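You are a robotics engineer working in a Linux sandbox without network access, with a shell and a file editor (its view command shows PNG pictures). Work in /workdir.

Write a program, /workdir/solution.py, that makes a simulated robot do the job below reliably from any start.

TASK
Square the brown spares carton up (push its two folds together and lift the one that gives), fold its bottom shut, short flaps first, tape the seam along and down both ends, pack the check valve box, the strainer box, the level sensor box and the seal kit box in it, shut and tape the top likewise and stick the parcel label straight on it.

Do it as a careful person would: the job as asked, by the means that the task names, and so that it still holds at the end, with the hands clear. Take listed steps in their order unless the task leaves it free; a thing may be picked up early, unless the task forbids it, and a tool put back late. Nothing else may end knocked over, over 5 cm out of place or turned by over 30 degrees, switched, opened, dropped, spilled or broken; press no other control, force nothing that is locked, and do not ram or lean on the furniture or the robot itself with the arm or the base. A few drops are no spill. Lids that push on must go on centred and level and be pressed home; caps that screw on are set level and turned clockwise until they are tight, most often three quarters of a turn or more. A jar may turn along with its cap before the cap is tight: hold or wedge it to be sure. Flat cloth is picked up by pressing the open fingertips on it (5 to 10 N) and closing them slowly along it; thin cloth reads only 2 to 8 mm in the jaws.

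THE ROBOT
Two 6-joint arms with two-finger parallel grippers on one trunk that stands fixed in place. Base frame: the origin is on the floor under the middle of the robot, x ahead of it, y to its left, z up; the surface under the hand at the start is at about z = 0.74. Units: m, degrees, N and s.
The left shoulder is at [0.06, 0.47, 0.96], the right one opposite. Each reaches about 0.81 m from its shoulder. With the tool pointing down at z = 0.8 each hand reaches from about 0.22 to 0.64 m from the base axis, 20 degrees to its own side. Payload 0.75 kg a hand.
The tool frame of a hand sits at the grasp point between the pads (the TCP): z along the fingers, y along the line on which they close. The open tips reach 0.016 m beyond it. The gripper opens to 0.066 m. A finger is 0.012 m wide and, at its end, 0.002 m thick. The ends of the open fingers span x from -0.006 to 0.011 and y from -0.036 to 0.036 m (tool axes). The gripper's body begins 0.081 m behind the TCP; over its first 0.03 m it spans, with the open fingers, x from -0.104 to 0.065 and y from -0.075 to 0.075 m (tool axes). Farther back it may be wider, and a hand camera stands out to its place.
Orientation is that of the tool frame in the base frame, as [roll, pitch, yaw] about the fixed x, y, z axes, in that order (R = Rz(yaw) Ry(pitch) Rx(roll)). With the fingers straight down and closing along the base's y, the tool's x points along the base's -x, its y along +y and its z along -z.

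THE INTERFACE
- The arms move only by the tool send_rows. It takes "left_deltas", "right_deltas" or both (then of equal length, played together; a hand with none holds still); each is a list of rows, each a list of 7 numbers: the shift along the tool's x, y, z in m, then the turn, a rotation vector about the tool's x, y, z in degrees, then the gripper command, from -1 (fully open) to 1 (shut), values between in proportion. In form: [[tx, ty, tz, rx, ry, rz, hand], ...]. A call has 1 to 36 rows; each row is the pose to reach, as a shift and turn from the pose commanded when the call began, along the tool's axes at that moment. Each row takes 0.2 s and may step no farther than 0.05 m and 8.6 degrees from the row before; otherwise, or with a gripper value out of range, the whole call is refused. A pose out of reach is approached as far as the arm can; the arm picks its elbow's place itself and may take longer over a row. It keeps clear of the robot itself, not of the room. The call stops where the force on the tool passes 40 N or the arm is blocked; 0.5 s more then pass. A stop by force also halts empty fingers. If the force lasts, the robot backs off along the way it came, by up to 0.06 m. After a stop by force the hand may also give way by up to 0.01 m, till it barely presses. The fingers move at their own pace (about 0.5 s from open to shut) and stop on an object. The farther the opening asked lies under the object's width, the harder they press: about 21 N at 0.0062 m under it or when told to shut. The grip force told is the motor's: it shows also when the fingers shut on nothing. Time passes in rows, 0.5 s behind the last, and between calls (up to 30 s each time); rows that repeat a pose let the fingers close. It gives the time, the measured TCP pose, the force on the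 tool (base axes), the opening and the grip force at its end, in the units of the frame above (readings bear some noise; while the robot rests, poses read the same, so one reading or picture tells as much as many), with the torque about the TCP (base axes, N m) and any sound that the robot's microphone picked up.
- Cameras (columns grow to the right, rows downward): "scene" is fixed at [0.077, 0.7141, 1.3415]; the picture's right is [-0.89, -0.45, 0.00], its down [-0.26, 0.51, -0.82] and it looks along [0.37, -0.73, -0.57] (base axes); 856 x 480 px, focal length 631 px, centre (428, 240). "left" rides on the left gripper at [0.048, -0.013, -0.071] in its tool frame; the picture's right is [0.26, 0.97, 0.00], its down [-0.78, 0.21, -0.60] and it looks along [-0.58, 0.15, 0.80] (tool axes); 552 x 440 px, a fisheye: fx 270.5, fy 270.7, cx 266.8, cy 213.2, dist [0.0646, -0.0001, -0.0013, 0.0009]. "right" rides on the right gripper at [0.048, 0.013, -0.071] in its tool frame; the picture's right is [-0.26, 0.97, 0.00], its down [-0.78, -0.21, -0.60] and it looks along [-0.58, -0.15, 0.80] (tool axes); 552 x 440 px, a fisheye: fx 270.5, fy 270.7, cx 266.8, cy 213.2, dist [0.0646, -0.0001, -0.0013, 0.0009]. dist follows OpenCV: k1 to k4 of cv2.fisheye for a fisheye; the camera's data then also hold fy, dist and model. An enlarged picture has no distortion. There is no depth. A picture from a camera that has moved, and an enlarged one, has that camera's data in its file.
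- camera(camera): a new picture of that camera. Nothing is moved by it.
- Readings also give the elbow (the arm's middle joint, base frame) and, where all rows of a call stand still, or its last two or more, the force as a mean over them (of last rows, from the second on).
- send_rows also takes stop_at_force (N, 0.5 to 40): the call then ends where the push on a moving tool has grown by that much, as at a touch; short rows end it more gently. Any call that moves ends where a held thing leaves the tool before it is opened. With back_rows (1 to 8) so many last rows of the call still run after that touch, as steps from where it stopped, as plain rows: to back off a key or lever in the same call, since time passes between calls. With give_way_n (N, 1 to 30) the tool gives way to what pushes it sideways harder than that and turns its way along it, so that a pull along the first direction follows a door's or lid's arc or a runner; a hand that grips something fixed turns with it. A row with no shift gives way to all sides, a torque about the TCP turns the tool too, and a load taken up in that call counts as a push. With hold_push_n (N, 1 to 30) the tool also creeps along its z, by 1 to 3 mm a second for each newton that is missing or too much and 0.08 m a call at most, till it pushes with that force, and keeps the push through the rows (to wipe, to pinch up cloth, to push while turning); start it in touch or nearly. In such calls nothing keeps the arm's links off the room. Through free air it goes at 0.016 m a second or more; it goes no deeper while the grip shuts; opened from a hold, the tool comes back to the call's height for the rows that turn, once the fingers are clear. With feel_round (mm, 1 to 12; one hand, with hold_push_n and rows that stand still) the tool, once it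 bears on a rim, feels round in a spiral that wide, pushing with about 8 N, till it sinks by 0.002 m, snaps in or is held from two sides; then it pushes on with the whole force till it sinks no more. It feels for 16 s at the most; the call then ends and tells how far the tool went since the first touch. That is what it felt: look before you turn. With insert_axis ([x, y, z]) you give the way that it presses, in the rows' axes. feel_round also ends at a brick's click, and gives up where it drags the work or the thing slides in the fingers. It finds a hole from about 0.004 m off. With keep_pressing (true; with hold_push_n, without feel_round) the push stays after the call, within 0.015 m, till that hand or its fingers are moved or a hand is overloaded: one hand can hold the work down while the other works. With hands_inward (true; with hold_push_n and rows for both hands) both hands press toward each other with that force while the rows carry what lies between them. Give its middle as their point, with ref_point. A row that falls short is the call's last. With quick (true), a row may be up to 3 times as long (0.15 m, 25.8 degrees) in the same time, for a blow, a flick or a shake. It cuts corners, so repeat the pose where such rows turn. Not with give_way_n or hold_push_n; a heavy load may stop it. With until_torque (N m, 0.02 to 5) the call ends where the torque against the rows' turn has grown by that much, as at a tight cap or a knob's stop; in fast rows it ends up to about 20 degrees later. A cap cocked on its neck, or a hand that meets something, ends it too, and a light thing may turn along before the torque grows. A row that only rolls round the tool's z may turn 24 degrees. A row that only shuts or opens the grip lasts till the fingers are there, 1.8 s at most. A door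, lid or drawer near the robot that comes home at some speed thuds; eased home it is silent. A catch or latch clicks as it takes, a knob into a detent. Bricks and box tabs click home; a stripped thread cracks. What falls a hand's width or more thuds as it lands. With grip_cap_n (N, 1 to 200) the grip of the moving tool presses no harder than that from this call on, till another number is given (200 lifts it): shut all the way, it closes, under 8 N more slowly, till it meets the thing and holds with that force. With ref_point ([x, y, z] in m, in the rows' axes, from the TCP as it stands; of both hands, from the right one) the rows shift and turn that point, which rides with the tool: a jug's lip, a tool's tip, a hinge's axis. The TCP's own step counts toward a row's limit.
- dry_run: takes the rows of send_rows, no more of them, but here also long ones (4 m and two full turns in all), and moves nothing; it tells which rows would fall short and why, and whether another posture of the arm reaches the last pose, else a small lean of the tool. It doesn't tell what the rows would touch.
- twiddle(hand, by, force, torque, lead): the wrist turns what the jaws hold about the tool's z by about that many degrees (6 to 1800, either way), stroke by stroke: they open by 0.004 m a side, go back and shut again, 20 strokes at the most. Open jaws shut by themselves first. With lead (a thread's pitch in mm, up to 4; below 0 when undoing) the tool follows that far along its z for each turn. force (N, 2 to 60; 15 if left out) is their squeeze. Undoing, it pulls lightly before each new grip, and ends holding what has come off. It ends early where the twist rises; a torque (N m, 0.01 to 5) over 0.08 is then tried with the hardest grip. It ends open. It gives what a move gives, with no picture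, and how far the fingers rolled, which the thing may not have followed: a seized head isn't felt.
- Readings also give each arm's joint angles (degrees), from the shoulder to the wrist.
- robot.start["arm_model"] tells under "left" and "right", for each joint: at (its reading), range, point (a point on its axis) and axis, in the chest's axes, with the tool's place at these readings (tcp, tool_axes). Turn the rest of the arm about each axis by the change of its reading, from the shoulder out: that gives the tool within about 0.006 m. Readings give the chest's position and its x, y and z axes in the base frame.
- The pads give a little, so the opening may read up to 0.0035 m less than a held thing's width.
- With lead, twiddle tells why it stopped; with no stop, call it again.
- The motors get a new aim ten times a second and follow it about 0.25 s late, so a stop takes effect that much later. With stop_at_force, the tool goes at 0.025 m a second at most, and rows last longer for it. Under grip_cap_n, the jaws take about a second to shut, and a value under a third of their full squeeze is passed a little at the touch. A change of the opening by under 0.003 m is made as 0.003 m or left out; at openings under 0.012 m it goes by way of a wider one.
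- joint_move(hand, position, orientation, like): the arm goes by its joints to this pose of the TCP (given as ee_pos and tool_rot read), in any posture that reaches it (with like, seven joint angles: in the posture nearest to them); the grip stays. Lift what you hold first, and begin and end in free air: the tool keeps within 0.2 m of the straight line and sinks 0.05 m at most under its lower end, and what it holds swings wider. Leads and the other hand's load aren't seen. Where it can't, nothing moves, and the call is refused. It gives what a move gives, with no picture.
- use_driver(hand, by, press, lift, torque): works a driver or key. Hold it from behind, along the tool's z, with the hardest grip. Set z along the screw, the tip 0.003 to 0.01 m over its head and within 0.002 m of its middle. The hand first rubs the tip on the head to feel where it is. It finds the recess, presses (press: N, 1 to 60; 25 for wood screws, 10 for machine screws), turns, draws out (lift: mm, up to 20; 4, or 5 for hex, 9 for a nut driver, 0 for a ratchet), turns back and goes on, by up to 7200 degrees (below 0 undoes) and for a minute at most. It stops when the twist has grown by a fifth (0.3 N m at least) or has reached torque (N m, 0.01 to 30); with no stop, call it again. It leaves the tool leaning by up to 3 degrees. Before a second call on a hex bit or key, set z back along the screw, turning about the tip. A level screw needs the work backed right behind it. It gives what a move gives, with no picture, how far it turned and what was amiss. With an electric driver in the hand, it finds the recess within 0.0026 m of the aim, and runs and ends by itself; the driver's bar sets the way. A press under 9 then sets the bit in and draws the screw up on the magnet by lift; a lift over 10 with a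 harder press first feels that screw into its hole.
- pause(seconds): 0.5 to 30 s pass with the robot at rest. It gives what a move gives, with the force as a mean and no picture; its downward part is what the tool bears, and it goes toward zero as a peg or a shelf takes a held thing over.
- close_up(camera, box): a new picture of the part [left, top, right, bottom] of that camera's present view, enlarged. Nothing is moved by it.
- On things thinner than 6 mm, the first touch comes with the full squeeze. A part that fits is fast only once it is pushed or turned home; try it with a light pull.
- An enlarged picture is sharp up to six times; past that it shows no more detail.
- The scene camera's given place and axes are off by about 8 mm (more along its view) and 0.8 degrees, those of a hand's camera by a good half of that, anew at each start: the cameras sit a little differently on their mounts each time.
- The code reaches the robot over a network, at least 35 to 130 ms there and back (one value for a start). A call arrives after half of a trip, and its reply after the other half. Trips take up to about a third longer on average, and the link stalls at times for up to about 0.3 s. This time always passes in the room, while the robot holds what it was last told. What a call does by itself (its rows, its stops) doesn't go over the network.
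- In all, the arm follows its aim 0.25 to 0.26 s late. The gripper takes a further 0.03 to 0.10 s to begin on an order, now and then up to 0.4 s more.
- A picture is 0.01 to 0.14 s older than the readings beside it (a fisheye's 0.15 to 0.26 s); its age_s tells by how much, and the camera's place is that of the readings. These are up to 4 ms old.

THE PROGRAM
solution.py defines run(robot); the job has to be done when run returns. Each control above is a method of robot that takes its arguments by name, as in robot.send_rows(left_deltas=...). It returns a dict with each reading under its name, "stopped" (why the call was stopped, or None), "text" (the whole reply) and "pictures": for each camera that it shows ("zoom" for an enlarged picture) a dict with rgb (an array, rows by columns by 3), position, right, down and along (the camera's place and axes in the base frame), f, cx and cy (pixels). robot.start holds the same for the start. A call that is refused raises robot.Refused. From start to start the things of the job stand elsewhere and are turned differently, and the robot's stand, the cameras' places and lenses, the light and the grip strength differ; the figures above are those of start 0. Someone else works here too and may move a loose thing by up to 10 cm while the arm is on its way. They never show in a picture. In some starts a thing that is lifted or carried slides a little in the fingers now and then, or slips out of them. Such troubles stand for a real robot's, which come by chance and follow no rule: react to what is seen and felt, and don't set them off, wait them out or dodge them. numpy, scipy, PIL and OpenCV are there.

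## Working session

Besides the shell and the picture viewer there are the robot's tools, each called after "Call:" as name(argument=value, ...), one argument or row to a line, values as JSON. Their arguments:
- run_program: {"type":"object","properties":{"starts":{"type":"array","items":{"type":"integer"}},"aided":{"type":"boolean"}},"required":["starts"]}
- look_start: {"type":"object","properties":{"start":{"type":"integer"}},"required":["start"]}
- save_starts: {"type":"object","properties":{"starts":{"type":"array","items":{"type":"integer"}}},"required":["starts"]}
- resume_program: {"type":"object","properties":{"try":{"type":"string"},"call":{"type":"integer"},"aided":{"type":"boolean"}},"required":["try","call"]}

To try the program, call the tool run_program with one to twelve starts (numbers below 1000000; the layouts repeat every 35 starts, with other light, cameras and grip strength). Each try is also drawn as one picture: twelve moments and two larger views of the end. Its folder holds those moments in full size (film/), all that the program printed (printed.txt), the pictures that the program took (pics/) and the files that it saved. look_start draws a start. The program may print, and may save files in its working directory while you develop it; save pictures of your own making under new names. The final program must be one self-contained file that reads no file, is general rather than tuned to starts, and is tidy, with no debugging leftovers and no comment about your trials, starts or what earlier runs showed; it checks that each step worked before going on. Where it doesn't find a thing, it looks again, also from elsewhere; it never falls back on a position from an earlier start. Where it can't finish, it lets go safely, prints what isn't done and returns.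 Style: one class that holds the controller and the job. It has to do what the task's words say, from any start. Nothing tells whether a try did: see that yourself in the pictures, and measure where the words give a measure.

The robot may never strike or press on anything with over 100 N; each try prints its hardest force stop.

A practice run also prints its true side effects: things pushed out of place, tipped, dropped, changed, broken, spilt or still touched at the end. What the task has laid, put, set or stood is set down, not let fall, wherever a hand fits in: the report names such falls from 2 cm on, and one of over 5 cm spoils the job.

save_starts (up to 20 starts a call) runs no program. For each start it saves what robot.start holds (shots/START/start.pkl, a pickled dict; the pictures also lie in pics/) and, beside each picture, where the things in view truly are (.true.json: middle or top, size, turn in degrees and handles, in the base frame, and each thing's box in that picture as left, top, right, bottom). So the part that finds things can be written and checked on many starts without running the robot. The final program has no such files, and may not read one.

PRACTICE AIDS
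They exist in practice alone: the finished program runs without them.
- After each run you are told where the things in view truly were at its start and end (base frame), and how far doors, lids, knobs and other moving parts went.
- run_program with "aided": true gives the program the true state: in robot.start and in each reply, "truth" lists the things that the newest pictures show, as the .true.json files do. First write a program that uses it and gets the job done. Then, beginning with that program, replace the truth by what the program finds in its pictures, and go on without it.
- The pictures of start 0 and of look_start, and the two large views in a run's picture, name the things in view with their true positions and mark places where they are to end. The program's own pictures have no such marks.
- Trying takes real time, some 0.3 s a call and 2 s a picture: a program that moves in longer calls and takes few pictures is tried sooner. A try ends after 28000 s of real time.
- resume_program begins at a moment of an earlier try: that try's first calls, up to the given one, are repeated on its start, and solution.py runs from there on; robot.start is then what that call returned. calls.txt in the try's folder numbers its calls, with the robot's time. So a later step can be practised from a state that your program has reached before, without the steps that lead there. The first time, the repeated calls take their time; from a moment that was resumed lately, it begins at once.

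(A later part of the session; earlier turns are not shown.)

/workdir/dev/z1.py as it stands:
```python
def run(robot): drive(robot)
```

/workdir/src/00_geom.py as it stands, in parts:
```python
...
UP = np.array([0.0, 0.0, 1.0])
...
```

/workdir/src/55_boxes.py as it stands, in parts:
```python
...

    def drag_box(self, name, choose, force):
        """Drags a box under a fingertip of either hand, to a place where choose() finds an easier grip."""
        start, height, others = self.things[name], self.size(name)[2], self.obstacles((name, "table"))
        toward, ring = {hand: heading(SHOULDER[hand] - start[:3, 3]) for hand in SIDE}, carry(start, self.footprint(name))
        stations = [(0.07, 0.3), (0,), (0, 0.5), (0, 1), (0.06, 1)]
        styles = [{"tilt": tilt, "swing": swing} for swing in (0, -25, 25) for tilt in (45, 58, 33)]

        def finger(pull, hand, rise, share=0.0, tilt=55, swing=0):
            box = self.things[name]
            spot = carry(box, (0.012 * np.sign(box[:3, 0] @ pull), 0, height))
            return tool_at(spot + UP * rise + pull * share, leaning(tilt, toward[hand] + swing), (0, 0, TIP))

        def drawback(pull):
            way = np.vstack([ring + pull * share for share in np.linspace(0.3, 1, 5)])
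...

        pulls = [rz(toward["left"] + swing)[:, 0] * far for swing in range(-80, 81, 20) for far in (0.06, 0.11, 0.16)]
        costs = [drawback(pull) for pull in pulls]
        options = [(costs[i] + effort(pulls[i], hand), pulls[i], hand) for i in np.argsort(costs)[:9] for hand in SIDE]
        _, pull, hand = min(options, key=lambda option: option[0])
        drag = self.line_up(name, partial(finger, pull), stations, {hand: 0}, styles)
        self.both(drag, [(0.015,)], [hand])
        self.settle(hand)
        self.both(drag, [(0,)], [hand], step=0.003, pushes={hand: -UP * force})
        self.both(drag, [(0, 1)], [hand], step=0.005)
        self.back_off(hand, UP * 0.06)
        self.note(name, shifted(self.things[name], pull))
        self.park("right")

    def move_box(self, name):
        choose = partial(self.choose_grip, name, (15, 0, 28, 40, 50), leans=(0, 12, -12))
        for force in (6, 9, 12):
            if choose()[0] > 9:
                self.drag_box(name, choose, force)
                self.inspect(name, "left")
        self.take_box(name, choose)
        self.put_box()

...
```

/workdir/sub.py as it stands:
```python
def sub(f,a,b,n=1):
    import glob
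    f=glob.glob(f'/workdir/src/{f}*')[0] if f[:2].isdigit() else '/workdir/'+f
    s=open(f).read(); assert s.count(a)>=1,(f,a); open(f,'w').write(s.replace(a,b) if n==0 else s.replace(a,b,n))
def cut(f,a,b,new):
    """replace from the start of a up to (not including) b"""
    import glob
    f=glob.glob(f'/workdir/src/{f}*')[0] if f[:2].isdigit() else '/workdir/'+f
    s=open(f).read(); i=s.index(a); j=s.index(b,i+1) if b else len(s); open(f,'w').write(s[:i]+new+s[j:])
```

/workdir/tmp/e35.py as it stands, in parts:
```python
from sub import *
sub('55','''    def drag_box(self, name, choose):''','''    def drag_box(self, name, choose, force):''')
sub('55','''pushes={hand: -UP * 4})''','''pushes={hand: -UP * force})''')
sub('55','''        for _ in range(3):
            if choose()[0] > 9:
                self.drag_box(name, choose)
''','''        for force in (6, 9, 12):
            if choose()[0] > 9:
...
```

```bash
cd /workdir; cat > tmp/e36.py <<'E'
from sub import *
sub('55','''    def drag_box(self, name, choose, force):''','''    def drag_box(self, name, choose):''')
sub('55','''pushes={hand: -UP * force})''','''pushes={hand: -UP * 5})''')
sub('55','''        for force in (6, 9, 12):
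            if choose()[0] > 9:
                self.drag_box(name, choose, force)
''','''        for _ in range(3):
            if choose()[0] > 9:
                self.drag_box(name, choose)
''')
sub('55','''for tilt in (45, 58, 33)]''','''for tilt in (35, 53, 59)]''')
E
PYTHONPATH=. python3 tmp/e36.py; cat src/00_geom.py
```

```text
"""Erects, tapes, packs and labels a carton with two soft arms."""
from contextlib import suppress
from functools import lru_cache, partial
from itertools import groupby

import cv2
import numpy as np
from scipy.ndimage import gaussian_filter1d
from scipy.spatial.distance import cdist
from scipy.spatial.transform import Rotation

TABLE = 0.74
PLATE = 0.84
UP = np.array([0.0, 0.0, 1.0])
SIDE = {"left": 1, "right": -1}
SHOULDER = {hand: np.array([0.06, 0.47 * s, 0.96]) for hand, s in SIDE.items()}
OWN_END = {"left": 0, "right": 180}
OTHER = {"left": "right", "right": "left"}
LOW = np.array([-125.0, -104, 2, -175, -105, -175])
HIGH = np.array([135.0, 70, 153, 175, 126, 175])
GIVE = np.array([0.6, 0.21, 0.25, 0.6, 0.5, 0.6])
PARKED = np.array([-5.0, -25, 95, 0, 90, 0])
JAW = 0.066
TIP = 0.016

# What calibration finds for an arm, and how far off that may be: joint offsets (degrees), the joints' flex
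# under weight (degrees per N m), and the camera's shift (mm) and turn (degrees) on its mount.
ERRORS = np.array([0, 0, 0, 0, 0, 0, 0, 0.03, 0, 0.1, 0.2, 0, 0, 0, 0, 0, 0, 0])
LEEWAY = np.array([1.2, 0.8, 0.8, 2.5, 2, 2.5, 0.01, 0.08, 0.1, 0.3, 0.4, 0.1, 3, 3, 5, 0.5, 0.5, 0.5])

# The carton. Its frame lies on the table under its middle, x along the seam toward the left hand.
LONG, WIDE, WALL, FLAP = 0.22, 0.15, 0.096, 0.075
END, HALF_TUBE = 0.113, 0.1235
SHUT = {"bottom": 0.174, "top": 0.1}
AXLE = (0.025, 0.125)

# The tape gun as it lies: x along the handle toward the roller, z up.
ROLLER, ROLLER_RADIUS = np.array([0.1415, -0.0505, 0]), 0.012
GUN_HEIGHT, GUN_MASS = 0.029, 0.45
GUN_OUTLINE = np.array([(x, y, z) for z in (-0.027, 0.025) for x, y in (
    (-0.154, -0.017), (-0.016, 0.01), (0, 0.047), (0.037, 0.063), (0.09, 0.03), (0.154, -0.05), (0.135, -0.063))])

# The boxes in packing order, and where each goes in the carton.
BOXES = {"check valve": (0.07, 0.045, 0.035), "strainer": (0.06, 0.04, 0.04),
         "level sensor": (0.08, 0.04, 0.03), "seal kit": (0.055, 0.045, 0.028)}
SLOTS = {"check valve": (0.01, -0.029), "strainer": (0.013, 0.031),
         "level sensor": (-0.07, 0.032), "seal kit": (-0.07, -0.03)}
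LABEL, LABEL_HEIGHT, LABEL_SPOT = (0.076, 0.114), 0.075, (0.004, -0.024)
TRIES = 6


class Trouble(Exception):
    """A step could not be done."""


# ---------------------------------------------------------------- geometry

def vec(*values):
    return np.array(values, float)


def unit(v):
    v = np.asarray(v, float)
    return v / np.linalg.norm(v, axis=-1, keepdims=True)


def sin(degrees):
    return np.sin(np.radians(degrees))


def cos(degrees):
    return np.cos(np.radians(degrees))


def heading(v):
    return np.degrees(np.arctan2(v[1], v[0]))


def wrap(degrees, period=360):
    return (degrees + period / 2) % period - period / 2


def rx(degrees):
    c, s = cos(degrees), sin(degrees)
    return np.array([[1, 0, 0], [0, c, -s], [0, s, c]])


def ry(degrees):
    c, s = cos(degrees), sin(degrees)
    return np.array([[c, 0, s], [0, 1, 0], [-s, 0, c]])


def rz(degrees):
    c, s = cos(degrees), sin(degrees)
    return np.array([[c, -s, 0], [s, c, 0], [0, 0, 1]])


def turn(rotvec):
    return cv2.Rodrigues(np.radians(np.asarray(rotvec, float)))[0]


def turn_of(matrix):
    return Rotation.from_matrix(matrix[:3, :3]).as_rotvec(degrees=True)


def pose(position=(0, 0, 0), matrix=None):
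    frame = np.eye(4)
    frame[:3, 3] = position
    if matrix is not None:
        frame[:3, :3] = matrix
    return frame


def inv(frame):
    return pose(-frame[:3, :3].T @ frame[:3, 3], frame[:3, :3].T)


def carry(frame, points):
    return np.asarray(points, float) @ frame[:3, :3].T + frame[:3, 3]


def shifted(frame, by):
    return pose(frame[:3, 3] + np.asarray(by, float), frame[:3, :3])


def blend(a, b, share):
    return pose(a[:3, 3] + (b[:3, 3] - a[:3, 3]) * share,
                a[:3, :3] @ turn(turn_of(inv(a) @ b) * share))


def aim(z, x=None, y=None):
    """Axes with the given z, and with x or y as near to the given one as can be."""
    z = unit(z)
    x = unit(np.cross(y, z)) if x is None else unit(x - z * (np.asarray(x) @ z))
    return np.column_stack([x, np.cross(z, x), z])


def tool_at(place, matrix, point=(0, 0, 0)):
    """The tool pose that brings a point of the tool to a place."""
    return pose(np.asarray(place, float) - matrix @ np.asarray(point, float), matrix)


def on_table(x, y, yaw, height=0.0):
    return pose((x, y, TABLE + height), rz(yaw))


def yaw_of(frame):
    return heading(frame[:3, 0])


def place_of(frame):
    return *frame[:2, 3], yaw_of(frame)


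def apart(a, b):
    """How far a thing's rim has moved between two of its frames."""
    return np.linalg.norm(a[:2, 3] - b[:2, 3]) + abs(wrap(yaw_of(a) - yaw_of(b))) / 1000


def from_left(frame, point=(0, 0, 0)):
    """How far a point of a frame is from the left shoulder, on the level."""
    return np.linalg.norm(carry(frame, point)[:2] - SHOULDER["left"][:2])


def block(frame, low, high):
    """An obstacle that spans from low to high in a frame."""
    low, high = np.asarray(low, float), np.asarray(high, float)
    return inv(frame @ pose((low + high) / 2)), (high - low) / 2


def distances(blocks, points):
    """How far each point lies outside each block (below 0: inside)."""
    frames, halves = np.array([b[0] for b in blocks]), np.array([b[1] for b in blocks])
    out = np.abs(points @ frames[:, :3, :3].transpose(0, 2, 1) + frames[:, None, :3, 3]) - halves[:, None]
    return np.linalg.norm(np.maximum(out, 0), axis=2) + np.minimum(out.max(2), 0)


def outline(first, last, half, z=0.02):
    """Points round a rectangle that runs from first to last along x."""
    xs, ys = [np.linspace(a, b, 2 + int((b - a) / 0.025)) for a, b in ((first, last), (-half, half))]
    return np.array([(x, y, z) for x in xs for y in (-half, half)] + [(x, y, z) for x in (first, last) for y in ys])


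def leaning(tilt, toward, camera="across"):
    """Tool axes that point down and lean back toward a heading, with the hand's camera across, under or over."""
    back = vec(cos(toward), sin(toward), 0)
    front = {"across": np.cross(UP, back), "under": back - UP, "over": UP - back}[camera]
    return aim(-back * sin(tilt) - UP * cos(tilt), front)


def spread(ways, step, twist):
    """Closely spaced poses along ways of equal length, the same number for each."""
    poses = [[] for _ in ways]
    for leg in range(len(ways[0]) - 1):
        moves = [inv(way[leg]) @ way[leg + 1] for way in ways]
        count = max(max(np.linalg.norm(m[:3, 3]) / step, np.linalg.norm(turn_of(m)) / twist) for m in moves)
        count = max(1, int(np.ceil(count - 1e-6)))
        for way, some in zip(ways, poses):
            some += [blend(way[leg], way[leg + 1], (i + 1) / count) for i in range(count)]
    return poses


def nudge(values):
    """A small pose from a shift in mm and a turn in degrees."""
    return pose(np.asarray(values[:3]) / 1000, turn(values[3:6]))


ROLLS = (pose(), pose(matrix=rz(180)))
CORNERS = np.array([(x, y, z) for x in (-1, 1) for y in (-1, 1) for z in (-1, 1)])


# -------------------------------------------------------------- kinematics

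def links(hand, q):
    """Tool pose, joint axes and joint places at the joint angles q."""
    s = SIDE[hand]
    waist = rz(-s * q[0])
    upper = waist @ ry(q[1])
    fore = upper @ ry(q[2])
    rolled = fore @ rz(-s * q[3])
    bent = rolled @ ry(q[4])
    shoulder = SHOULDER[hand]
    elbow = shoulder + upper @ vec(0.06, 0, 0.3)
    wrist = elbow + 0.3 * fore[:, 2]
    tool = pose(wrist + 0.2 * bent[:, 2], bent @ rz(-s * q[5]))
    axes = [-s * UP, waist[:, 1], waist[:, 1], -s * fore[:, 2], rolled[:, 1], -s * bent[:, 2]]
    return tool, np.array(axes), np.array([shoulder, shoulder, elbow, wrist, wrist, wrist])


def forward(hand, q):
    return links(hand, q)[0]


def stretch(hand, tool):
    """How far the wrist is from the shoulder."""
    return np.linalg.norm(tool[:3, 3] - 0.2 * tool[:3, 2] - SHOULDER[hand])


def inverse(hand, tool, near=None, margin=3.0):
    """Joint angles for a tool pose (the wrist posture nearest to near), or None."""
    s = SIDE[hand]
    w = tool[:3, 3] - 0.2 * tool[:3, 2] - SHOULDER[hand]
    out, far, upper = np.hypot(w[0], w[1]), np.linalg.norm(w), np.hypot(0.06, 0.3)
    if not 0.1 < far < 0.602:
        return None
    lean = np.degrees(np.arctan2(out, w[2]) - np.arccos((far ** 2 + upper ** 2 - 0.09) / (2 * far * upper)))
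    q1, q2 = -s * heading(w), lean - heading((0.3, 0.06))
    q3 = heading((w[2] - upper * cos(lean), out - upper * sin(lean))) % 360 - q2
    m = (rz(-s * q1) @ ry(q2 + q3)).T @ tool[:3, :3]
    q4, q6 = -s * heading(m[:2, 2]), -s * heading((-m[2, 0], m[2, 1]))
    q5 = np.degrees(np.arccos(np.clip(m[2, 2], -1, 1)))
    both = [vec(q1, q2, q3, wrap(q4), q5, wrap(q6)), vec(q1, q2, q3, wrap(q4 + 180), -q5, wrap(q6 + 180))]
    if near is None:
        q = min(both, key=lambda q: abs(q[3]))
    else:
        q = min(both, key=lambda q: np.abs(q - near)[3:5].sum())
    return q if (q > LOW + margin).all() and (q < HIGH - margin).all() else None


def trace(hand, q, poses):
    """The joint path from q through closely spaced poses, or None."""
    path = [q]
    for tool in poses:
        path.append(inverse(hand, tool, path[-1], 1.5))
        if path[-1] is None or np.abs(path[-1] - path[-2]).max() > 60:
            return None
    return path[1:]


def postures(hand, way):
    """The joint paths along a way, one for each wrist posture that can follow it."""
    q = inverse(hand, way[0], None, -360)
    if q is None:
        return []
    paths = []
    for first in (q, vec(*q[:3], wrap(q[3] + 180), -q[4], wrap(q[5] + 180))):
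        path = trace(hand, first, way[:1] + spread([way], 0.03, 10)[0])
        if path and np.abs(path)[:, 4].min() < 12:
            path = trace(hand, first, way[:1] + spread([way], 0.006, 2)[0])
        paths += [np.array(path)] if path else []
    return paths


def strain(path):
    """How near a joint path comes to limits, to a straight elbow or to a straight wrist (0: not near)."""
    limit = np.minimum(path - LOW, HIGH - path).min()
    elbow, wrist = path[:, 2].min(), np.abs(path[:, 4]).min()
    return sum(max(0, lack) ** 2 for lack in ((12 - limit) / 6, (60 - elbow) / 12, (20 - wrist) / 10, (9 - wrist) / 2))


def weight_torques(hand, q, load=None):
    """Torque of the arm's own weight, and of a load (mass, place in the tool), on each joint."""
    tool, axes, places = links(hand, q)
    shoulder, elbow, wrist = places[1:4]
    masses = [(1, 0.80, shoulder + 0.65 * (elbow - shoulder)), (2, 0.32, elbow + 0.35 * (wrist - elbow)),
              (3, 0.41, elbow + 0.85 * (wrist - elbow)), (4, 0.12, carry(tool, (0, 0, -0.15))),
              (5, 0.55, carry(tool, (-0.015, 0, -0.1)))]
    if load is not None:
        masses.append((5, load[0], carry(tool, load[1])))
    torques = np.zeros(6)
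    for last, mass, place in masses:
        lever = place - places[:last + 1]
        torques[:last + 1] += 9.81 * mass * (axes[:last + 1, 1] * lever[:, 0] - axes[:last + 1, 0] * lever[:, 1])
    return torques


def push_torques(hand, q, force, point=(0, 0, 0)):
    """The joint torques with which a point of the tool exerts a force."""
    tool, axes, places = links(hand, q)
    return (axes * np.cross(carry(tool, point) - places, force)).sum(1)


@lru_cache(maxsize=None)
def hand_points(opening=JAW):
    """Outermost points of the gripper in the tool frame."""
    points = []
    for s in (-1, 1):
        points += [(x, s * (opening / 2 + 0.002), 0.016) for x in (-0.006, 0.008)]
        points += [(x, s * (opening / 2 + y), -0.058) for x in (-0.031, 0.028) for y in (0.006, 0.028)]
        points += [(x, s * (opening / 2 + y), -0.02) for x in (-0.018, 0.018) for y in (0.003, 0.014)]
        points += [(x, s * y, z) for x in (-0.025, 0.025) for y, z in ((0.075, -0.078), (0.075, -0.105), (0.045, -0.078))]
        points += [(x, s * 0.025, z) for x in (0.04, 0.072) for z in (-0.066, -0.095)]
        points += [(x, s * 0.022, z) for x in (-0.115, -0.06) for z in (-0.088, -0.135)]
        points += [(x, s * 0.035, z) for x in (-0.035, 0.035) for z in (-0.15, -0.22)]
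    return np.array(points)
```

```bash
cd /workdir; cat src/10_vision.py src/30_look.py
```

```text
# ----------------------------------------------------------------- pictures

# The span of each colour's tints, taken against those of the table: (lowest, highest).
PALETTE = {
    "table": ((-0.03, -0.05, -0.2), (0.08, 0.04, 0.12)),
    "card": ((0.42, 0.08, -0.25), (0.49, 0.17, 0.2)),
    "tape": ((0.55, 0.45, -0.3), (0.72, 0.86, 0.12)),
    "blue": ((-0.3, -0.64, -0.25), (-0.1, -0.48, 0.08)),
    "handle": ((-0.3, -0.64, -0.25), (-0.1, -0.48, 0.08)),
    "white": ((0.22, -0.22, 0.14), (0.28, -0.12, 0.4)),
    "dark": ((0.13, -0.3, -0.55), (0.27, -0.12, 0.03)),
    "steel": ((0.19, -0.24, -0.15), (0.28, -0.11, 0.25)),
    "green": ((-0.03, -0.04, -0.3), (0.08, 0.08, 0.08)),
    "navy": ((0.02, -0.5, -0.35), (0.14, -0.33, 0.1)),
    "cream": ((0.32, 0.08, 0.1), (0.38, 0.18, 0.26)),
    "orange": ((0.58, 0.12, -0.26), (0.78, 0.34, 0.15)),
    "yellow": ((0.33, 0.4, -0.26), (0.42, 0.58, 0.18)),
}
SPANS = np.float32(list(PALETTE.values()))
COLOUR = {name: number for number, name in enumerate(PALETTE)}

# The outline of a fingertip as the hand's camera sees it, from the face of its pad.
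FINGER = np.array([(14.8, 12.8, -12), (9.1, 0.4, 16), (-0.8, 0.3, 16), (-12.8, 3.4, -20)]) / 1000


def camera_pose(picture):
    axes = np.column_stack([picture["right"], picture["down"], picture["along"]])
    return pose(picture["position"], Rotation.from_matrix(axes).as_matrix())


def project(view, points):
    local = carry(inv(view["pose"]), points)
    out = np.hypot(local[..., 0], local[..., 1]) + 1e-12
    angle = np.arctan2(out, local[..., 2])
    scale = angle * np.polyval(view["bend"], angle ** 2) / out
    return local[..., :2] * scale[..., None] * view["focal"] + view["centre"]


def rays(view, pixels):
    flat = (np.asarray(pixels, float) - view["centre"]) / view["focal"]
    angle = out = np.linalg.norm(flat, axis=-1, keepdims=True) + 1e-12
    for _ in range(8):
        angle = out / np.polyval(view["bend"], angle ** 2)
    return np.concatenate([flat * np.sin(angle) / out, np.cos(angle)], -1) @ view["pose"][:3, :3].T


def tints_of(rgb):
    """Red over green, green over blue and brightness of each pixel, all as logarithms."""
    logs = np.log(cv2.GaussianBlur(rgb.astype(np.float32), (0, 0), 0.8) + 6)
    return logs @ np.float32([[1, 0, 0.1], [-1, 1, 0.1], [0, -1, 0.1]])


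def tints_at(view, pixels):
    """The tints at rows of pixels; not a number where the picture does not show the room."""
    return cv2.remap(view["shown"], pixels.astype(np.float32), None, cv2.INTER_LINEAR, borderValue=(np.nan,) * 3)


def likeness(tints, colours):
    span = SPANS[colours]
    off = tints - np.clip(tints, span[..., 0, :], span[..., 1, :])
    return np.exp(-(off ** 2).sum(-1) / 0.01)


def colours_along(parts, eye, directions):
    """The colour of the first part that each ray meets."""
    frames, halves = np.array([part[0] for part in parts]), np.array([part[1] for part in parts])[:, None]
    eyes = np.einsum("mij,mi->mj", frames[:, :3, :3], eye - frames[:, :3, 3])[:, None]
    steps = directions @ frames[:, :3, :3] + 1e-12
    first, last = (-halves - eyes) / steps, (halves - eyes) / steps
    near, far = np.minimum(first, last).max(2), np.maximum(first, last).min(2)
    near[(near > far) | (far < 0)] = np.inf
    return np.array([COLOUR[part[2]] for part in parts])[near.argmin(0)] * np.isfinite(near.min(0))


def between(half, spacing):
    count = round(2 * half / spacing)
    return (np.arange(count) + 0.5) / max(count, 1) * 2 - 1


def rims(parts, spacing):
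    """Points on the parts' edges, as the part's number, the place in it (-1 to 1) and the edge's direction."""
    found = [(number, *np.roll((along, a, b), axis), *frame[:3, axis])
             for number, (frame, half, _) in enumerate(parts) for axis in range(3)
             for along in between(half[axis], spacing) for a in (-1, 1) for b in (-1, 1)]
    found = np.array(found)
    return found[:, 0].astype(int), found[:, 1:4], found[:, 4:]


def points_of(parts, numbers, places):
    frames, halves = np.array([part[0] for part in parts])[numbers], np.array([part[1] for part in parts])[numbers]
    return np.einsum("nij,nj->ni", frames[:, :3, :3], places * halves) + frames[:, :3, 3]


def skin(parts, spacing):
    """Points on the parts' outer faces, with their normals and colours."""
    found = [(number, *np.roll((side, a, b), axis), *frame[:3, axis] * side)
             for number, (frame, half, _) in enumerate(parts) for axis in range(3) for side in (-1, 1)
             for a in between(half[axis - 2], spacing) for b in between(half[axis - 1], spacing)]
    found = np.array(found)
    numbers, normals = found[:, 0].astype(int), found[:, 4:]
    points = points_of(parts, numbers, found[:, 1:4])
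    outer = distances([(inv(frame), half) for frame, half, _ in parts], points + 1e-4 * normals).min(0) > 0
    outer, colours = np.flatnonzero(outer & (normals[:, 2] > -0.9)), np.array([COLOUR[part[2]] for part in parts])[numbers]
    cells = np.round(np.column_stack([points / spacing, normals, colours]))
    outer = outer[np.unique(cells[outer], axis=0, return_index=True)[1]]
    return points[outer], normals[outer], colours[outer]


def crossings(view, points, directions):
    """Where edge points lie in a picture, and the picture's direction across each edge."""
    spots = project(view, points)
    return spots, unit(project(view, points + 0.001 * directions) - spots + 1e-9)[:, ::-1] * (1, -1)


def edges_near(view, spots, across, sides, reach):
    """Looks across each spot for a step between two colours.

    Gives the steps' pixels, which spots were in sight, and at which of them a step was found.
    """
    offsets = np.arange(-reach - 3, reach + 3.1, 0.5)
    line = tints_at(view, spots[:, None] + across[:, None] * offsets[:, None])
    slope = np.linalg.norm(gaussian_filter1d(line, 1.5, axis=1, order=1), axis=2)[:, 6:-6]
    before, after = line[:, :-12], line[:, 12:]
    gate = 1
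    for own, other, colour, beyond in ((before, after, *sides.T[..., None]), (after, before, *sides.T[::-1, :, None])):
        gate = gate * np.where(colour > 0, likeness(own, colour), 1 - 0.9 * likeness(own, beyond))
    score = np.nan_to_num(slope * gate) * np.exp(-0.5 * (offsets[6:-6] / reach) ** 2)
    rows, best = np.arange(len(spots)), np.clip(score.argmax(1), 1, score.shape[1] - 2)
    low, peak, high = (np.nan_to_num(slope[rows, best + step]) for step in (-1, 0, 1))
    offset = offsets[6 + best] + np.clip(0.25 * (high - low) / np.maximum(2 * peak - low - high, 1e-6), -0.7, 0.7)
    return spots + across * offset[:, None], np.isfinite(slope[:, 2 * reach]), score[rows, best] > 0.012


def match_edges(parts, view, reach):
    """Pairs the edges that parts should show with steps in a picture.

    Gives the paired points (part numbers and places), their pixels, the directions across, and how many
    points should have been plain to see.
    """
    eye = view["pose"][:3, 3]
    numbers, places, directions = rims(parts, max(0.004, 0.025 * np.linalg.norm(parts[0][0][:3, 3] - eye)))
    spots, across = crossings(view, points_of(parts, numbers, places), directions)
    seen = np.array([colours_along(parts, eye, rays(view, spots + across * off)) for off in (-3.5, -0.1, 0.1, 3.5)])
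    shown = (seen[0] == seen[1]) & (seen[2] == seen[3]) & (seen[0] != seen[3])
    shown[shown.argmax()] = True
    sides = seen[::3, shown]
    pixels, sighted, found = edges_near(view, spots[shown], across[shown], sides.T, reach)
    found &= sighted
    plain = sighted & (np.abs(SPANS[sides[0]] - SPANS[sides[1]]).max((1, 2)) > 0.12)
    return numbers[shown][found], places[shown][found], pixels[found], across[shown][found], (plain | found).sum()


def edge_misses(parts, view, match):
    numbers, places, pixels, across, _ = match
    return ((project(view, points_of(parts, numbers, places)) - pixels) * across).sum(1)


def finger_outline(opening, side):
    return (FINGER + (0, opening / 2, 0)) * (1, side, 1)


def match_fingers(view, reach):
    """Pairs the fingertips' edges with steps in a picture: points in the tool frame, pixels, directions across."""
    points, directions = [], []
    for side in (-1, 1):
        corners = finger_outline(view["opening"], side)[::side]
        for a, b, count in zip(corners, corners[1:], (6, 3, 6)):
            points += list(np.linspace(a, b, count + 2)[1:-1])
            directions += [unit(b - a)] * count
    points, own = np.array(points), {**view, "pose": view["mount"], "shown": view["tints"]}
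    spots, across = crossings(own, points, np.array(directions))
    pixels, _, found = edges_near(own, spots, across, np.tile((0, COLOUR["dark"]), (len(points), 1)), reach)
    return points[found], pixels[found], across[found]


def placed(frame, parts):
    return [(frame @ own, half, colour) for own, half, colour in parts]


def cover(faces, frame, views, shifts=((0, 0, 0),)):
    """How well the pictures show each of a thing's colours on its faces (0 to 1), for each shift of its frame."""
    points, normals, colours = faces
    points, normals = carry(frame, points) + np.asarray(shifts)[:, None], normals @ frame[:3, :3].T
    groups, gain, sighted, most = colours[:, None] == np.unique(colours), 0, 0, 1e-6
    for view in views:
        facing = np.maximum((unit(view["pose"][:3, 3] - points) * normals).sum(2), 0)
        like = likeness(tints_at(view, project(view, points)), colours)
        gain, sighted = gain + np.nan_to_num(like * facing) @ groups, sighted + (np.isfinite(like) * facing) @ groups
        most = np.maximum(most, facing @ groups)
    shares = np.maximum((gain + 0.05 * most) / (sighted + 0.15 * most), 0.02)
    return np.exp(np.average(np.log(shares), 1, most ** 0.4))


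def search(parts, height, views, area, yaws, step):
    """The likeliest places (x, y, yaw) of a thing; area holds the points of the table to try."""
    tops = area + UP * (TABLE + height + max(frame[2, 3] + half[2] for frame, half, _ in parts))
    area = area[np.any([likeness(tints_at(view, project(view, tops[None]))[0], 0) < 0.5 for view in views], 0)]
    if not len(area):
        return []
    faces = skin(parts, step * 1.3)
    scores = np.array([cover(faces, on_table(0, 0, yaw, height), views, area) for yaw in yaws])
    found = []
    for _ in range(3):
        turned, at = np.unravel_index(scores.argmax(), scores.shape)
        found.append((*area[at, :2], yaws[turned]))
        scores[np.ix_(np.abs(wrap(yaws - yaws[turned])) < 40, np.linalg.norm(area - area[at], axis=1) < 3 * step)] = 0
    return found


def grid(low, high, step):
    return np.array([(x, y, 0) for x in np.arange(low[0], high[0], step) for y in np.arange(low[1], high[1], step)])


def solve(misses, change, scale):
    """Makes the misses (pixels) small, heeding those far beyond the scale little, with as small a change as will do.

    Gives the change, the misses that remain and how uncertain each part of the change still is.
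    """
    miss, prior = misses(change), 6 * np.eye(len(change))
    slope = np.column_stack([misses(change + 1e-3 * step) - miss for step in np.eye(len(change))]) / 1e-3
    for wider in (4, 2, 1, 1):
        weighted = slope.T / (1 + (miss / (scale * wider)) ** 2)
        change = change - np.linalg.solve(weighted @ slope + prior, weighted @ miss + prior @ change)
        miss = misses(change)
    return change, miss, np.sqrt(np.diag(np.linalg.inv(weighted @ slope + prior) @ prior))


def fit(shape, values, leeway, views, reaches=(12, 6, 3)):
    """Adjusts the values of shape(*values) till its edges lie on those in the pictures.

    Gives the values, the share of the edges in sight that were met, and how uncertain each value still is.
    """
    first, leeway = np.asarray(values, float), np.asarray(leeway, float)
    change = np.zeros(len(first))

    def misses(change):
        parts = shape(*first + change * leeway)
        return np.concatenate([edge_misses(parts, view, match) for view, match in zip(views, matches)])

    for reach in reaches:
        matches = [match_edges(shape(*first + change * leeway), view, reach) for view in views]
        change, miss, doubt = solve(misses, change, max(1, reach / 5))
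    return first + change * leeway, (np.abs(miss) < 2).sum() / (sum(match[-1] for match in matches) + 5), doubt * leeway


# ------------------------------------------------- what the things look like

def part(colour, low, high, frame=pose()):
    """A coloured block between two corners that are given in mm."""
    low, high = np.asarray(low) / 1000, np.asarray(high) / 1000
    return frame @ pose((low + high) / 2), (high - low) / 2, colour


def built(form):
    return form[0](*form[1:])


def flat_shape():
    return [part("card", (-108, -123.5, 0.5), (108, 123.5, 3)), part("card", (-258, -123.5, 9.5), (-42, 123.5, 12.5)),
            part("card", (-42, -119, 6), (108, 119, 8)), part("card", (-258, -119, 4), (-108, 119, 6.5)),
            part("card", (-42, -48, 1), (111, 48, 7)), part("card", (-261, -48, 6), (-42, 48, 12.5))]


def tube_shape(angle, foot=HALF_TUBE):
    """The carton lying on its front wall, with its ends raised by an angle. foot is short if the far end is shut."""
    wall = partial(part, "card", (-108, -1000 * foot, 0), (108, 123.5, 3))
    end = partial(part, "card", (-1.5, 4 - 1000 * foot, 0), (1.5, 119, 150))
    return [wall(), wall(pose((-WIDE * cos(angle), 0, WIDE * sin(angle)))),
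            *(end(pose((x, 0, 0.0015), ry(angle - 90))) for x in (-0.1115, 0.1115)),
            *[part("card", (-108, -1000 * foot, 3), (108, 3 - 1000 * foot, 150))] * int(foot < 0.1)]


def lying(side, angle=88):
    """The form of the carton that lies with this side toward the robot."""
    return tube_shape, angle, HALF_TUBE if side == "bottom" else SHUT["top"] - WALL / 2


def standing_shape(shut, shear, near, far, short):
    """The carton on end, with the long and short flaps at its upper end folded in by these angles."""
    parts = [part("card", (-108, -72, 0), (108, 72, 6))] * int(shut < 0.13)
    for s, angle in ((1, near), (-1, far)):
        side = pose((s * 0.075 * sin(shear), s * 0.075 * cos(shear), shut - 0.002))
        end = pose((s * 0.1115, 0, shut - 0.005), rz(-shear))
        parts += [part("card", (-111, -1.5, 3 - 1000 * shut), (111, 1.5, 0), side),
                  part("card", (-108, -1.5, 0), (108, 1.5, 75), side @ pose(matrix=rx(s * angle))),
                  part("card", (-1.5, -75, 6 - 1000 * shut), (1.5, 75, 0), end),
                  part("card", (-1.5, -71, 0), (1.5, 71, 73), end @ pose(matrix=ry(-s * short)))]
    return parts


def standing(side, near=0, far=0, short=0):
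    """The form of the carton that stands with this side up."""
    return standing_shape, SHUT[side], 0, near, far, short


def box_shape(name, toppled=False):
    half = np.array(BOXES[name]) * 500
    x, y, z = half
    body, *prints = {"check valve": ["green", ("white", -24, -14.5, 20, 14.5), ("cream", 25, -y, 31, y)],
                     "strainer": ["orange"],
                     "level sensor": ["navy", ("dark", -x, -y, -5, y)],
                     "seal kit": ["yellow", ("white", -26, -20.5, 26, -7), ("orange", -17, 2, 17, 9)]}[name]
    frame = pose((0, 0, y / 1000), rx(90)) if toppled else pose((0, 0, z / 1000))
    return [part(body, -half, half, frame)] + [
        part(colour, (a, b, z), (c, d, z + 0.2), frame) for colour, a, b, c, d in prints]


def disc(colour, radius, low, high, frame):
    return [part(colour, (-radius, -radius * 0.2, low), (radius, radius * 0.2, high), frame @ pose(matrix=rz(angle)))
            for angle in np.arange(0, 180, 22.5)]


def gun_shape(up=1):
    hub = pose((0.037, 0.0095 * up, 0))
    return [part("handle", (-153, -9.5, -16), (-34, 9.5, 16), pose((0, -0.017 * up, 0))),
            *disc("tape", 52.5, -24, 24, hub), *disc("blue", 37, 24, 24.5, hub)]


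def upturned_gun_shape():
    """On this side a plate covers most of the roll."""
    nose = pose((0.072, -0.024, 0), rz(41))
    plate = [part("steel", (0, 0, 23), (length, width, 26), nose) for length, width in ((110, 10), (86, 23), (60, 40))]
    return placed(pose(UP * -0.002, ry(-4)), [*gun_shape(-1), part("steel", (-37, -23, 23), (72, 38, 26)), *plate])


def label_shape():
    return [part("white", (-57, -38, 0), (57, 38, 0.2))]


def feeder_shape():
    """In the frame of the label on it."""
    return label_shape() + [part("dark", (-84, -59, -75), (22, 59, -2.5))]


def leaflet_shape():
    """Its lower part, and the bare table round its foot, which tells it from the wall."""
    board = pose(matrix=ry(-63))
    return [part("white", (0, -210, -1), (90, 210, 0), board), part("table", (-50, -260, -1), (0, 260, 0)),
            part("table", (0, 210, -1), (90, 260, 0), board), part("table", (0, -260, -1), (90, -210, 0), board)]


# For each thing: its shape, the height of its frame over the table and the step of a search for it.
MODELS = {"carton": (flat_shape, 0, 0.025), "leaflet": (leaflet_shape, 0, 0.025),
          "label": (feeder_shape, LABEL_HEIGHT, 0.018), "gun": (gun_shape, GUN_HEIGHT, 0.014),
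          **{name: (partial(box_shape, name), 0, 0.009) for name in BOXES}}
LEAST_MATCH = {**dict.fromkeys(MODELS, 0.33), "gun": 0.38, "strainer": 0.22, "seal kit": 0.2}
FORM_LEEWAY = {tube_shape: (12, 0.0001), standing_shape: (0.0001, 3, 6, 6, 5)}

# The room that things take, where that is not the block round their shape.
BULK = {"gun": [(pose(), (-0.016, -0.063, -0.029), (0.154, 0.063, 0.029)),
                (pose(), (-0.154, -0.028, -0.017), (-0.016, 0.028, 0.017))],
        "label": [(pose(), (-0.084, -0.059, -0.075), (0.022, 0.059, 0)), (pose(), (0, -0.038, -0.05), (0.057, 0.038, 0.002))],
        "leaflet": [(pose(matrix=ry(-63)), (0, -0.215, -0.05), (0.3, 0.215, 0.002))]}
    # ---- looking

    def look(self, hand):
        """A picture of a hand's camera, with what is needed to relate it to the room."""
        picture = self.call("camera", camera=hand)["pictures"][hand]
        tints, q = tints_of(picture["rgb"]), self.read_joints(hand)
        if hand not in self.table_tint:
            green = (tints[..., 0] < 0.05) & (tints[..., 1] - tints[..., 0] > 0.25)
            self.table_tint[hand] = np.median(tints[green], axis=0)
        return self.posed({
            "hand": hand, "q": q, "torques": weight_torques(hand, q, self.load[hand]), "opening": self.opening(hand),
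            "other": self.body(OTHER[hand], self.joints(OTHER[hand]))[0], "tints": tints - self.table_tint[hand],
            "focal": vec(picture["f"], picture["fy"]), "centre": vec(picture["cx"], picture["cy"]),
            "bend": [*picture["dist"][::-1], 1]})

    def camera_at(self, view, errors):
        """The camera's pose in the tool frame and in the room."""
        mount = self.mount[view["hand"]] @ nudge(errors[12:])
        return {**view, "mount": mount,
                "pose": forward(view["hand"], view["q"] + errors[:6] + errors[6:12] * view["torques"]) @ mount}

    def posed(self, view):
        """The view as the calibration now places it, with the robot's own fingers and other arm blanked out."""
        view = self.camera_at(view, self.errors[view["hand"]])
        own, hidden = {**view, "pose": view["mount"]}, np.zeros(view["tints"].shape[:2], np.uint8)
        base = hand_points(0).reshape(2, -1, 3)[1, 2:10] + (0, view["opening"] / 2, 0)
        ahead = carry(inv(view["pose"]), view["other"])[:, 2] > 0.02
        shapes = [project(view, view["other"][ahead])] if ahead.any() else []
        for side in (-1, 1):
            shapes += [project(own, np.vstack([finger_outline(view["opening"], side), base[4:] * (1, side, 1)])),
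                       project(own, base * (1, side, 1))]
        for shape in shapes:
            cv2.fillConvexPoly(hidden, cv2.convexHull(shape.astype(np.int32)), 1)
        rows, columns = np.indices(hidden.shape)
        hidden = cv2.dilate(hidden, np.ones((7, 7))) | (np.hypot(columns - view["centre"][0], rows - view["centre"][1]) > 305)
        view["shown"] = np.where(hidden[..., None], np.float32(np.nan), view["tints"])
        return view

    def calibrate(self, views, flat=None):
        """Finds the arms' errors from the fingers in the pictures, and from the flat carton (x, y, yaw) if given."""
        change = np.zeros(2 * len(ERRORS) + 3)
        change[:-3] = np.concatenate([(self.errors[hand] - ERRORS) / LEEWAY for hand in SIDE])

        def unpack(change):
            errors = dict(zip(SIDE, ERRORS + change[:-3].reshape(2, -1) * LEEWAY))
            return errors, flat and on_table(*flat + change[-3:] * (0.05, 0.05, 10))

        for reach in (40, 20, 10, 4, 3) if flat else (25, 10, 4):
            frame = unpack(change)[1]
            fingers = [match_fingers(view, min(reach, 4) if flat else reach) for view in views]
            matches = [flat and match_edges(placed(frame, flat_shape()), view, reach) for view in views]

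            def misses(change):
                errors, frame = unpack(change)
                parts, found = flat and placed(frame, flat_shape()), []
                for view, (points, pixels, across), match in zip(views, fingers, matches):
                    view = self.camera_at(view, errors[view["hand"]])
                    found.append(((project({**view, "pose": view["mount"]}, points) - pixels) * across).sum(1) / 2)
                    found += [edge_misses(parts, view, match)] if flat else []
                return np.concatenate(found)

            change = solve(misses, change, max(1, reach / 5))[0]
            self.errors, frame = unpack(change)
            views[:] = [self.posed(view) for view in views]
        return frame
```

```bash
cd /workdir; cat src/60_tape.py src/99_run.py; (./mockall "2 11 16" "18 33 14" > tmp/mockout.txt 2>&1 &)
```

```text
    # ---- taping

    def over_gun(self, frame, rises, **options):
        """Brings the right hand over the handle of a gun that lies at frame. Gives its pose there for any rise."""

        def grip(pitch, swing, rise):
            high = max(0, rise - 0.06)
            axes = rz(swing * (1 + high / 0.06)) @ aim(vec(cos(pitch), 0, -sin(pitch)), vec(1, 0, 0))
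            return frame() @ pose((high / 3 - 0.045, -0.017, rise - 0.004), axes)

        styles = [(pitch, swing) for pitch in (48, 56, 64) for swing in (0, 6, -6, 12, -12)]
        ways = [[grip(*style, rise) for rise in rises] for style in styles]
        costs = [pitch / 8 + abs(swing) / 6 for pitch, swing in styles]
        return partial(grip, *styles[self.approach("right", *ways, costs=costs, without=("gun",), **options)])

    def shut_on_handle(self):
        self.jaws(right=0)
        if not 0.012 < self.opening("right") < 0.024:
            raise Trouble("the fingers missed the tape gun's handle")

    def take_gun(self):
        grip = self.close_in("gun", ["right"], lambda: self.over_gun(lambda: self.things["gun"], (0.14, 0.06, 0), gap=0.05))
        self.glide(right=grip(0.06))
        self.settle("right")
        self.glide(right=grip(0), step=0.01)
        self.settle("right")
        self.shut_on_handle()
        if self.gun_home is None:
            self.gun_home = self.gun_spot = self.things["gun"]
        self.hold_gun(pose((-0.047, -0.012, -0.008), aim(vec(cos(36), 0, -sin(36)), vec(1, 0, 0))))
        self.glide(right=[grip(0.06), grip(0.14)], step=0.015, rest=2)

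    def hold_gun(self, held):
        self.hold("right", "gun", held, GUN_OUTLINE)
        self.load["right"] = (GUN_MASS, carry(inv(held), (0.02, 0, 0)))
        self.tip["right"] = carry(inv(held), ROLLER)

    def check_held_gun(self):
        """Sees how the gun sits in the fingers."""
        view, tool = self.look("right"), self.where("right")

        def held(*change):
            return self.held["right"] @ nudge(change)

        change, met, _ = fit(lambda *change: placed(tool @ inv(held(*change)), gun_shape()), np.zeros(6),
                             (6, 1, 6, 2, 8, 3), [view], (30, 20, 10, 5, 3))
        if met < 0.25:
            raise Trouble("the tape gun does not sit right in the hand")
        self.hold_gun(held(*change))

    def put_gun(self):
        """Lays the gun back in its place, or a little aside while the carton has still to be turned over."""
        self.gun_spot = spot = self.gun_home if self.side_up() == "top" else self.gun_rest()
        grip = self.over_gun(lambda: spot, (0.14, 0.06, 0))
        self.glide(right=grip(0.06))
        self.settle("right")
        self.glide(right=grip(0), step=0.005)
        self.unload("right")
        self.jaws(right=0.05)
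        self.note("gun", spot)
        self.glide(right=[grip(0.06), grip(0.14)], step=0.012)

    def gun_is_back(self):
        self.inspect("gun", "right")
        return self.forms["gun"] == (gun_shape,) and apart(self.things["gun"], self.gun_spot) < 0.04

    def retrieve_gun(self):
        """Brings the gun back to its place if it has slipped from the fingers."""
        if self.gun_spot is None or self.gun_is_back():
            return
        astray = inv(self.gun_spot) @ self.things["gun"]
        if self.forms["gun"] != (gun_shape,) or abs(yaw_of(astray)) > 30 or np.linalg.norm(astray[:2, 3]) > 0.12:
            self.swivel_gun()
        self.take_gun()
        self.put_gun()

    def swivel_gun(self):
        """Lifts the gun by the end of its handle, so that it swivels and hangs, and lays it down the right way up."""
        out = (self.gun_spot[:3, 3] - SHOULDER["right"]) * (1, 1, 0)
        spot = shifted(self.gun_spot, unit(out) * min(0, 0.42 - np.linalg.norm(out)))

        def handle(frame, angle, tilt, rise=0.0, up=1):
            """The grip on a gun that is raised about its head by an angle, drawn in to where the arm reaches."""
            place = (0.15 - 0.275 * cos(angle), -0.017 * up, 0.275 * sin(angle) + rise - 0.004 + 0.002 * up - angle / 4000)
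            tool = frame @ tool_at(place, leaning(tilt, 180, "under")) @ ROLLS[up < 0]
            while angle and stretch("right", tool) > 0.56:
                tool = shifted(tool, unit((SHOULDER["right"] - tool[:3, 3]) * (1, 1, 0)) * 0.005)
            return tool

        def lifting(tilt, roll):
            up = 1 if self.forms["gun"] == (gun_shape,) else -1
            stations = [(0, 0.12), (0, 0.05), *((angle, 0) for angle in range(0, 80, 10)), (80, 0.06)]
            return [handle(self.things["gun"], angle, tilt * (1 - angle / 80), rise, up) @ roll for angle, rise in stations]

        def laying(roll):
            stations = [(80, 0, 0.06), (75, 45, 0.05), *((angle, 20 + angle / 3) for angle in range(70, -1, -10)), (0, 20, 0.12)]
            return [handle(spot @ pose((station[0] / 1400, 0, 0)), *station) @ roll for station in stations]

        def approach():
            styles = [(tilt, roll) for tilt in (0, 20, -20, 40, -40) for roll in ROLLS]
            costs = [abs(tilt) / 40 + self.easiest("right", [laying(roll)])[0] for tilt, roll in styles]
            return styles[self.approach("right", *(lifting(*style) for style in styles), gap=0.05, costs=costs, without=("gun",))]

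        tilt, roll = self.close_in("gun", ["right"], approach)
        up, down = lifting(tilt, roll), laying(roll)
        for tool in up[1:3]:
            self.glide(right=tool, step=0.01)
            self.settle("right")
        self.shut_on_handle()
        try:
            self.hold("right", "gun", pose(), CORNERS * (0.08, 0.07, 0.06) + (0, 0, 0.21))
            self.load["right"] = (GUN_MASS / 2, np.zeros(3))
            self.glide(right=up[3:], step=0.012)
            self.load["right"] = (GUN_MASS, vec(0, 0, 0.15))
            self.approach("right", down, without=("table",))
            self.glide(right=down[1:3], step=0.01)
            self.load["right"] = (GUN_MASS / 2, np.zeros(3))
            self.glide(right=down[3:-1], step=0.012)
        finally:
            self.unload("right")
            self.note("gun", spot, (gun_shape,))
        self.jaws(right=0.05)
        self.glide(right=down[-1])

    def gun_rest(self):
        """A place for the gun, near its own, that leaves room for the hand that turns the carton over."""
        hand = carry(self.carton, sweep("right", [pose((0, *AXLE)) @ spindle("right", out) for out in (END, 0.16)]))
        hand = hand[hand[:, 2] < TABLE + 0.085, :2]

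        def cost(far):
            points = carry(shifted(self.gun_home, (0, -far, 0)), GUN_OUTLINE)
            return far + 10 * max(0, 0.07 - cdist(points[:, :2], hand).min()) + 20 * max(0, 0.02 - self.inside(points))

        return shifted(self.gun_home, (0, -min(np.arange(0, 0.25, 0.02), key=cost), 0))

    def tape_seam(self, side):
        """Rolls one strip up the right end, along the seam and down the left end, and cuts it."""
        carton, level, r = self.carton, SHUT[side], ROLLER_RADIUS
        along = carton[:3, 0]

        def roller(x, z, lean):
            """The gun is slanted where the reach ends, and leans less where the hand would meet the robot's plate."""
            slant = 0
            for _ in range(40):
                axes = rz(slant) @ aim(vec(0, 1, 0), vec(-sin(lean), 0, -cos(lean)))
                tool = carton @ tool_at((x, 0, level + z), axes, ROLLER) @ self.held["right"]
                q = inverse("right", tool, None, -360)
                if abs(slant) < 12 and (stretch("right", tool) > 0.58 or q[1] > 66):
                    slant += np.sign(lean)
                elif lean > 68 and q is not None and carry(
                        self.command_for("right", q, 0), hand_points())[:, 2].min() < PLATE + 0.008:
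                    lean -= 1
                else:
                    break
            return tool

        def corner(z):
            return carton @ tool_at((0.06, -0.06, SHUT[side] + z), leaning(52, -38, "under"), (0.006, 0, TIP))

        def roll(stations, push, step=0.005):
            self.glide(right=[roller(*station) for station in stations], step=step, twist=3, pushes={"right": push})

        def bite(end, z, lean, push):
            """Presses the roller on an end wall till the tape is heard to run. Gives the roller's place."""
            for inward in (0.004, 0.008, 0.012, 0.017):
                roll([(end * (wall - inward), z, lean)], push, step=0.002)
                if "rip" in self.heard:
                    break
            return end * (wall - inward)

        wall, depth, first, last = END + r, 0.036, -55, 82
        course = [(-wall - 0.04, 0.06, -30), (-wall - 0.025, -depth, first), (-wall, 0.03, -30), (0, r, 0),
                  (wall, r, 40), (wall, 0, last), (wall, -depth, last), (wall, -depth, 35)]
        self.approach("right", [roller(*station) for station in course])
        self.settle("right")
        self.check_held_gun()
        self.glide(right=roller(*course[1]), step=0.012)
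        self.settle("right")
        roll([(-wall - 0.004, -depth, first)], along * 0, step=0.004)
        self.heard = []
        x = bite(-1, -depth, first, along * 3 + UP)
        roll([(x, -0.02, -58), (x, 0.003, first)], along * 3 + UP * 2, step=0.004)
        roll([(-wall, 0.02, -45), (-END - 0.005, 0.026, -22), (-END + 0.01, 0.024, 0)], along)
        roll([(-END + 0.016, r - 0.005, 2)], -UP * 6 + along)
        roll([(-0.02, r - 0.005, 2)], -UP * 6 + along * 2, step=0.006)
        touch = carry(inv(carton) @ self.where("right"), self.tip["right"])[2] - r
        level += np.clip(touch - level, -0.01, 0.01)
        self.back_off("left", UP * 0.02)
        self.glide(left=[corner(0.025), corner(0.005)], gaps={"left": 0})
        self.glide(left=corner(0), step=0.002, pushes={"left": -UP * 12})
        roll([(0.06, r - 0.004, 10), (END - 0.01, r, 32), (END + 0.006, r + 0.003, 38)], -UP * 6 + along * 2, step=0.006)
        roll([(wall + 0.008, 0.004, 60), (wall + 0.012, -0.018, last)], -UP)
        self.heard = []
        roll([(wall, -0.022, last)], -along * 4 - UP, step=0.002)
        x = bite(1, -0.028, last, -along * 4 - UP)
        roll([(x - 0.003, z, last) for z in (-0.038, -0.048)], -along * 4 - UP, step=0.003)
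        roll([(wall + 0.008, -0.046, last)], along * 0, step=0.004)
        roll([(wall + 0.04, -0.04, 25)], along * 0, step=0.008)
        roll([(wall + 0.04, 0.04, 15), (0.05, 0.09, 0), (-0.08, 0.1, -10)], along * 0, step=0.02)
        self.back_off("left", UP * 0.05)
        self.check_held_gun()

    def tape_seen(self, views, points):
        """The share of these points of the carton's middle plane that pictures show tape at, or right beside."""
        points = carry(self.carton, np.asarray(points)[:, None] + [(0, y, 0) for y in (-0.012, -0.006, 0.006, 0.012)])
        shown = np.any([likeness(tints_at(view, project(view, points)), COLOUR["tape"]) > 0.5 for view in views], 0)
        return shown.any(1).mean()

    def is_taped(self, side):
        """Whether the flaps are down, with tape along the seam and down both ends."""
        shut, views = SHUT[side], self.inspect("carton", *SIDE)
        if min(self.flaps(side)[:2]) < 80:
            return False
        shares = [self.tape_seen(views, [(x, 0, shut) for x in np.linspace(-0.1, 0.1, 21)])]
        for hand, s in SIDE.items():
            view = self.look_at(hand, carry(self.carton, (s * END, 0, shut - 0.03)), 0.2,
                                yaw_of(self.carton) + OWN_END[hand] - 25 * (hand == "right"), (25, 10))
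            shares.append(self.tape_seen([view], [(s * END, 0, shut - depth) for depth in np.linspace(0.01, 0.035, 11)]))
        if min(shares) < 0.85 and self.tries > 1 and shares[0] > 0.6:
            print(f"Perhaps not done as asked: the tape on the {side} is not seen all the way.")
            return True
        return min(shares) >= 0.85



def run(robot):
    CartonPacker(robot).work()
```

```bash
cd /workdir; cat tmp/mockout.txt; for s in 173 148 145 149; do echo "-- $s"; sed -n '/== tapet/,/== label/p' runs/071_start$s/log.txt | cut -c1-140;  grep "carto ins" runs/071_start$s/log.txt | tail -3 | head -2 | cut -c1-80; done; python3 -c "import pyflakes" ; python3 -c "import pycodestyle"; ./mk final; awk 'length>120' solution.py | wc -l; awk 'length>126' solution.py | wc -l; ./mk dev/z1.py
```

```text
-- 173
== tapet tries 1 call 490 t 1206 wall 1334
 [493] label clo 58 mv 1,-4,0
 [539] carto ins 53 mv -1,1,0 form [-1, 91, 91, 90] w. B./././. T./././.
== label tries 1 call 539 t 1295 wall 1438
 [440] carto ins 84 mv 5,6,-4 form [-1, 90, 90, 90] w. B./././. T./././.
 [486] carto ins 54 mv -0,-1,-1 form [-1, 89, 91, 90] w. B./././. T./././.
-- 148
== tapet tries 1 call 431 t 1054 wall 1233
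 [434] label clo 53 mv 0,-1,-0
 [480] carto ins 48/42/49/6/7/43/9/8 mv -2,2,0 form [-1, 89, 88, 90] w. B./././. T./././.
== label tries 1 call 480 t 1138 wall 1339
 [381] carto ins 83 mv 9,6,-5 form [-1, 90, 90, 90] w. B./././. T./././.
 [427] carto ins 52/41/52/6/9/40/6/8 mv -1,-2,-0 form [-1, 89, 88, 90] w. B././.
-- 145
== tapet tries 1 call 484 t 1185 wall 1383
 [487] label clo 59 mv 2,-2,1
 [527] carto ins 46/42/47/8/7/42/7/9 mv 1,2,-0 form [-1, 92, 92, 90] w. B./././. T./././.
== label tries 1 call 527 t 1267 wall 1491
 [439] carto ins 83 mv 7,4,-5 form [-1, 90, 90, 90] w. B./././. T./././.
 [480] carto ins 55 mv -2,-1,-0 form [-1, 90, 92, 90] w. B./././. T./././.
-- 149
== tapet tries 1 call 489 t 1148 wall 1322
 [492] label clo 59 mv -1,-1,-0
 [529] carto ins 40/35/40/7/10/36/6/9 mv -1,3,0 form [-1, 93, 92, 90] w. B./././. T./././.
== label tries 1 call 529 t 1222 wall 1408
 [444] carto ins 84 mv 6,2,-1 form [-1, 90, 90, 90] w. B./././. T./././.
 [485] carto ins 47/39/48/23/6/39/7/14 mv -2,-2,-1 form [-1, 93, 93, 90] w. B./.
33
5Traceback (most recent call last):
  File "<string>", line 1, in <module>
    import pyflakes
ModuleNotFoundError: No module named 'pyflakes'
Traceback (most recent call last):
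  File "<string>", line 1, in <module>
    import pycodestyle
ModuleNotFoundError: No module named 'pycodestyle'
```

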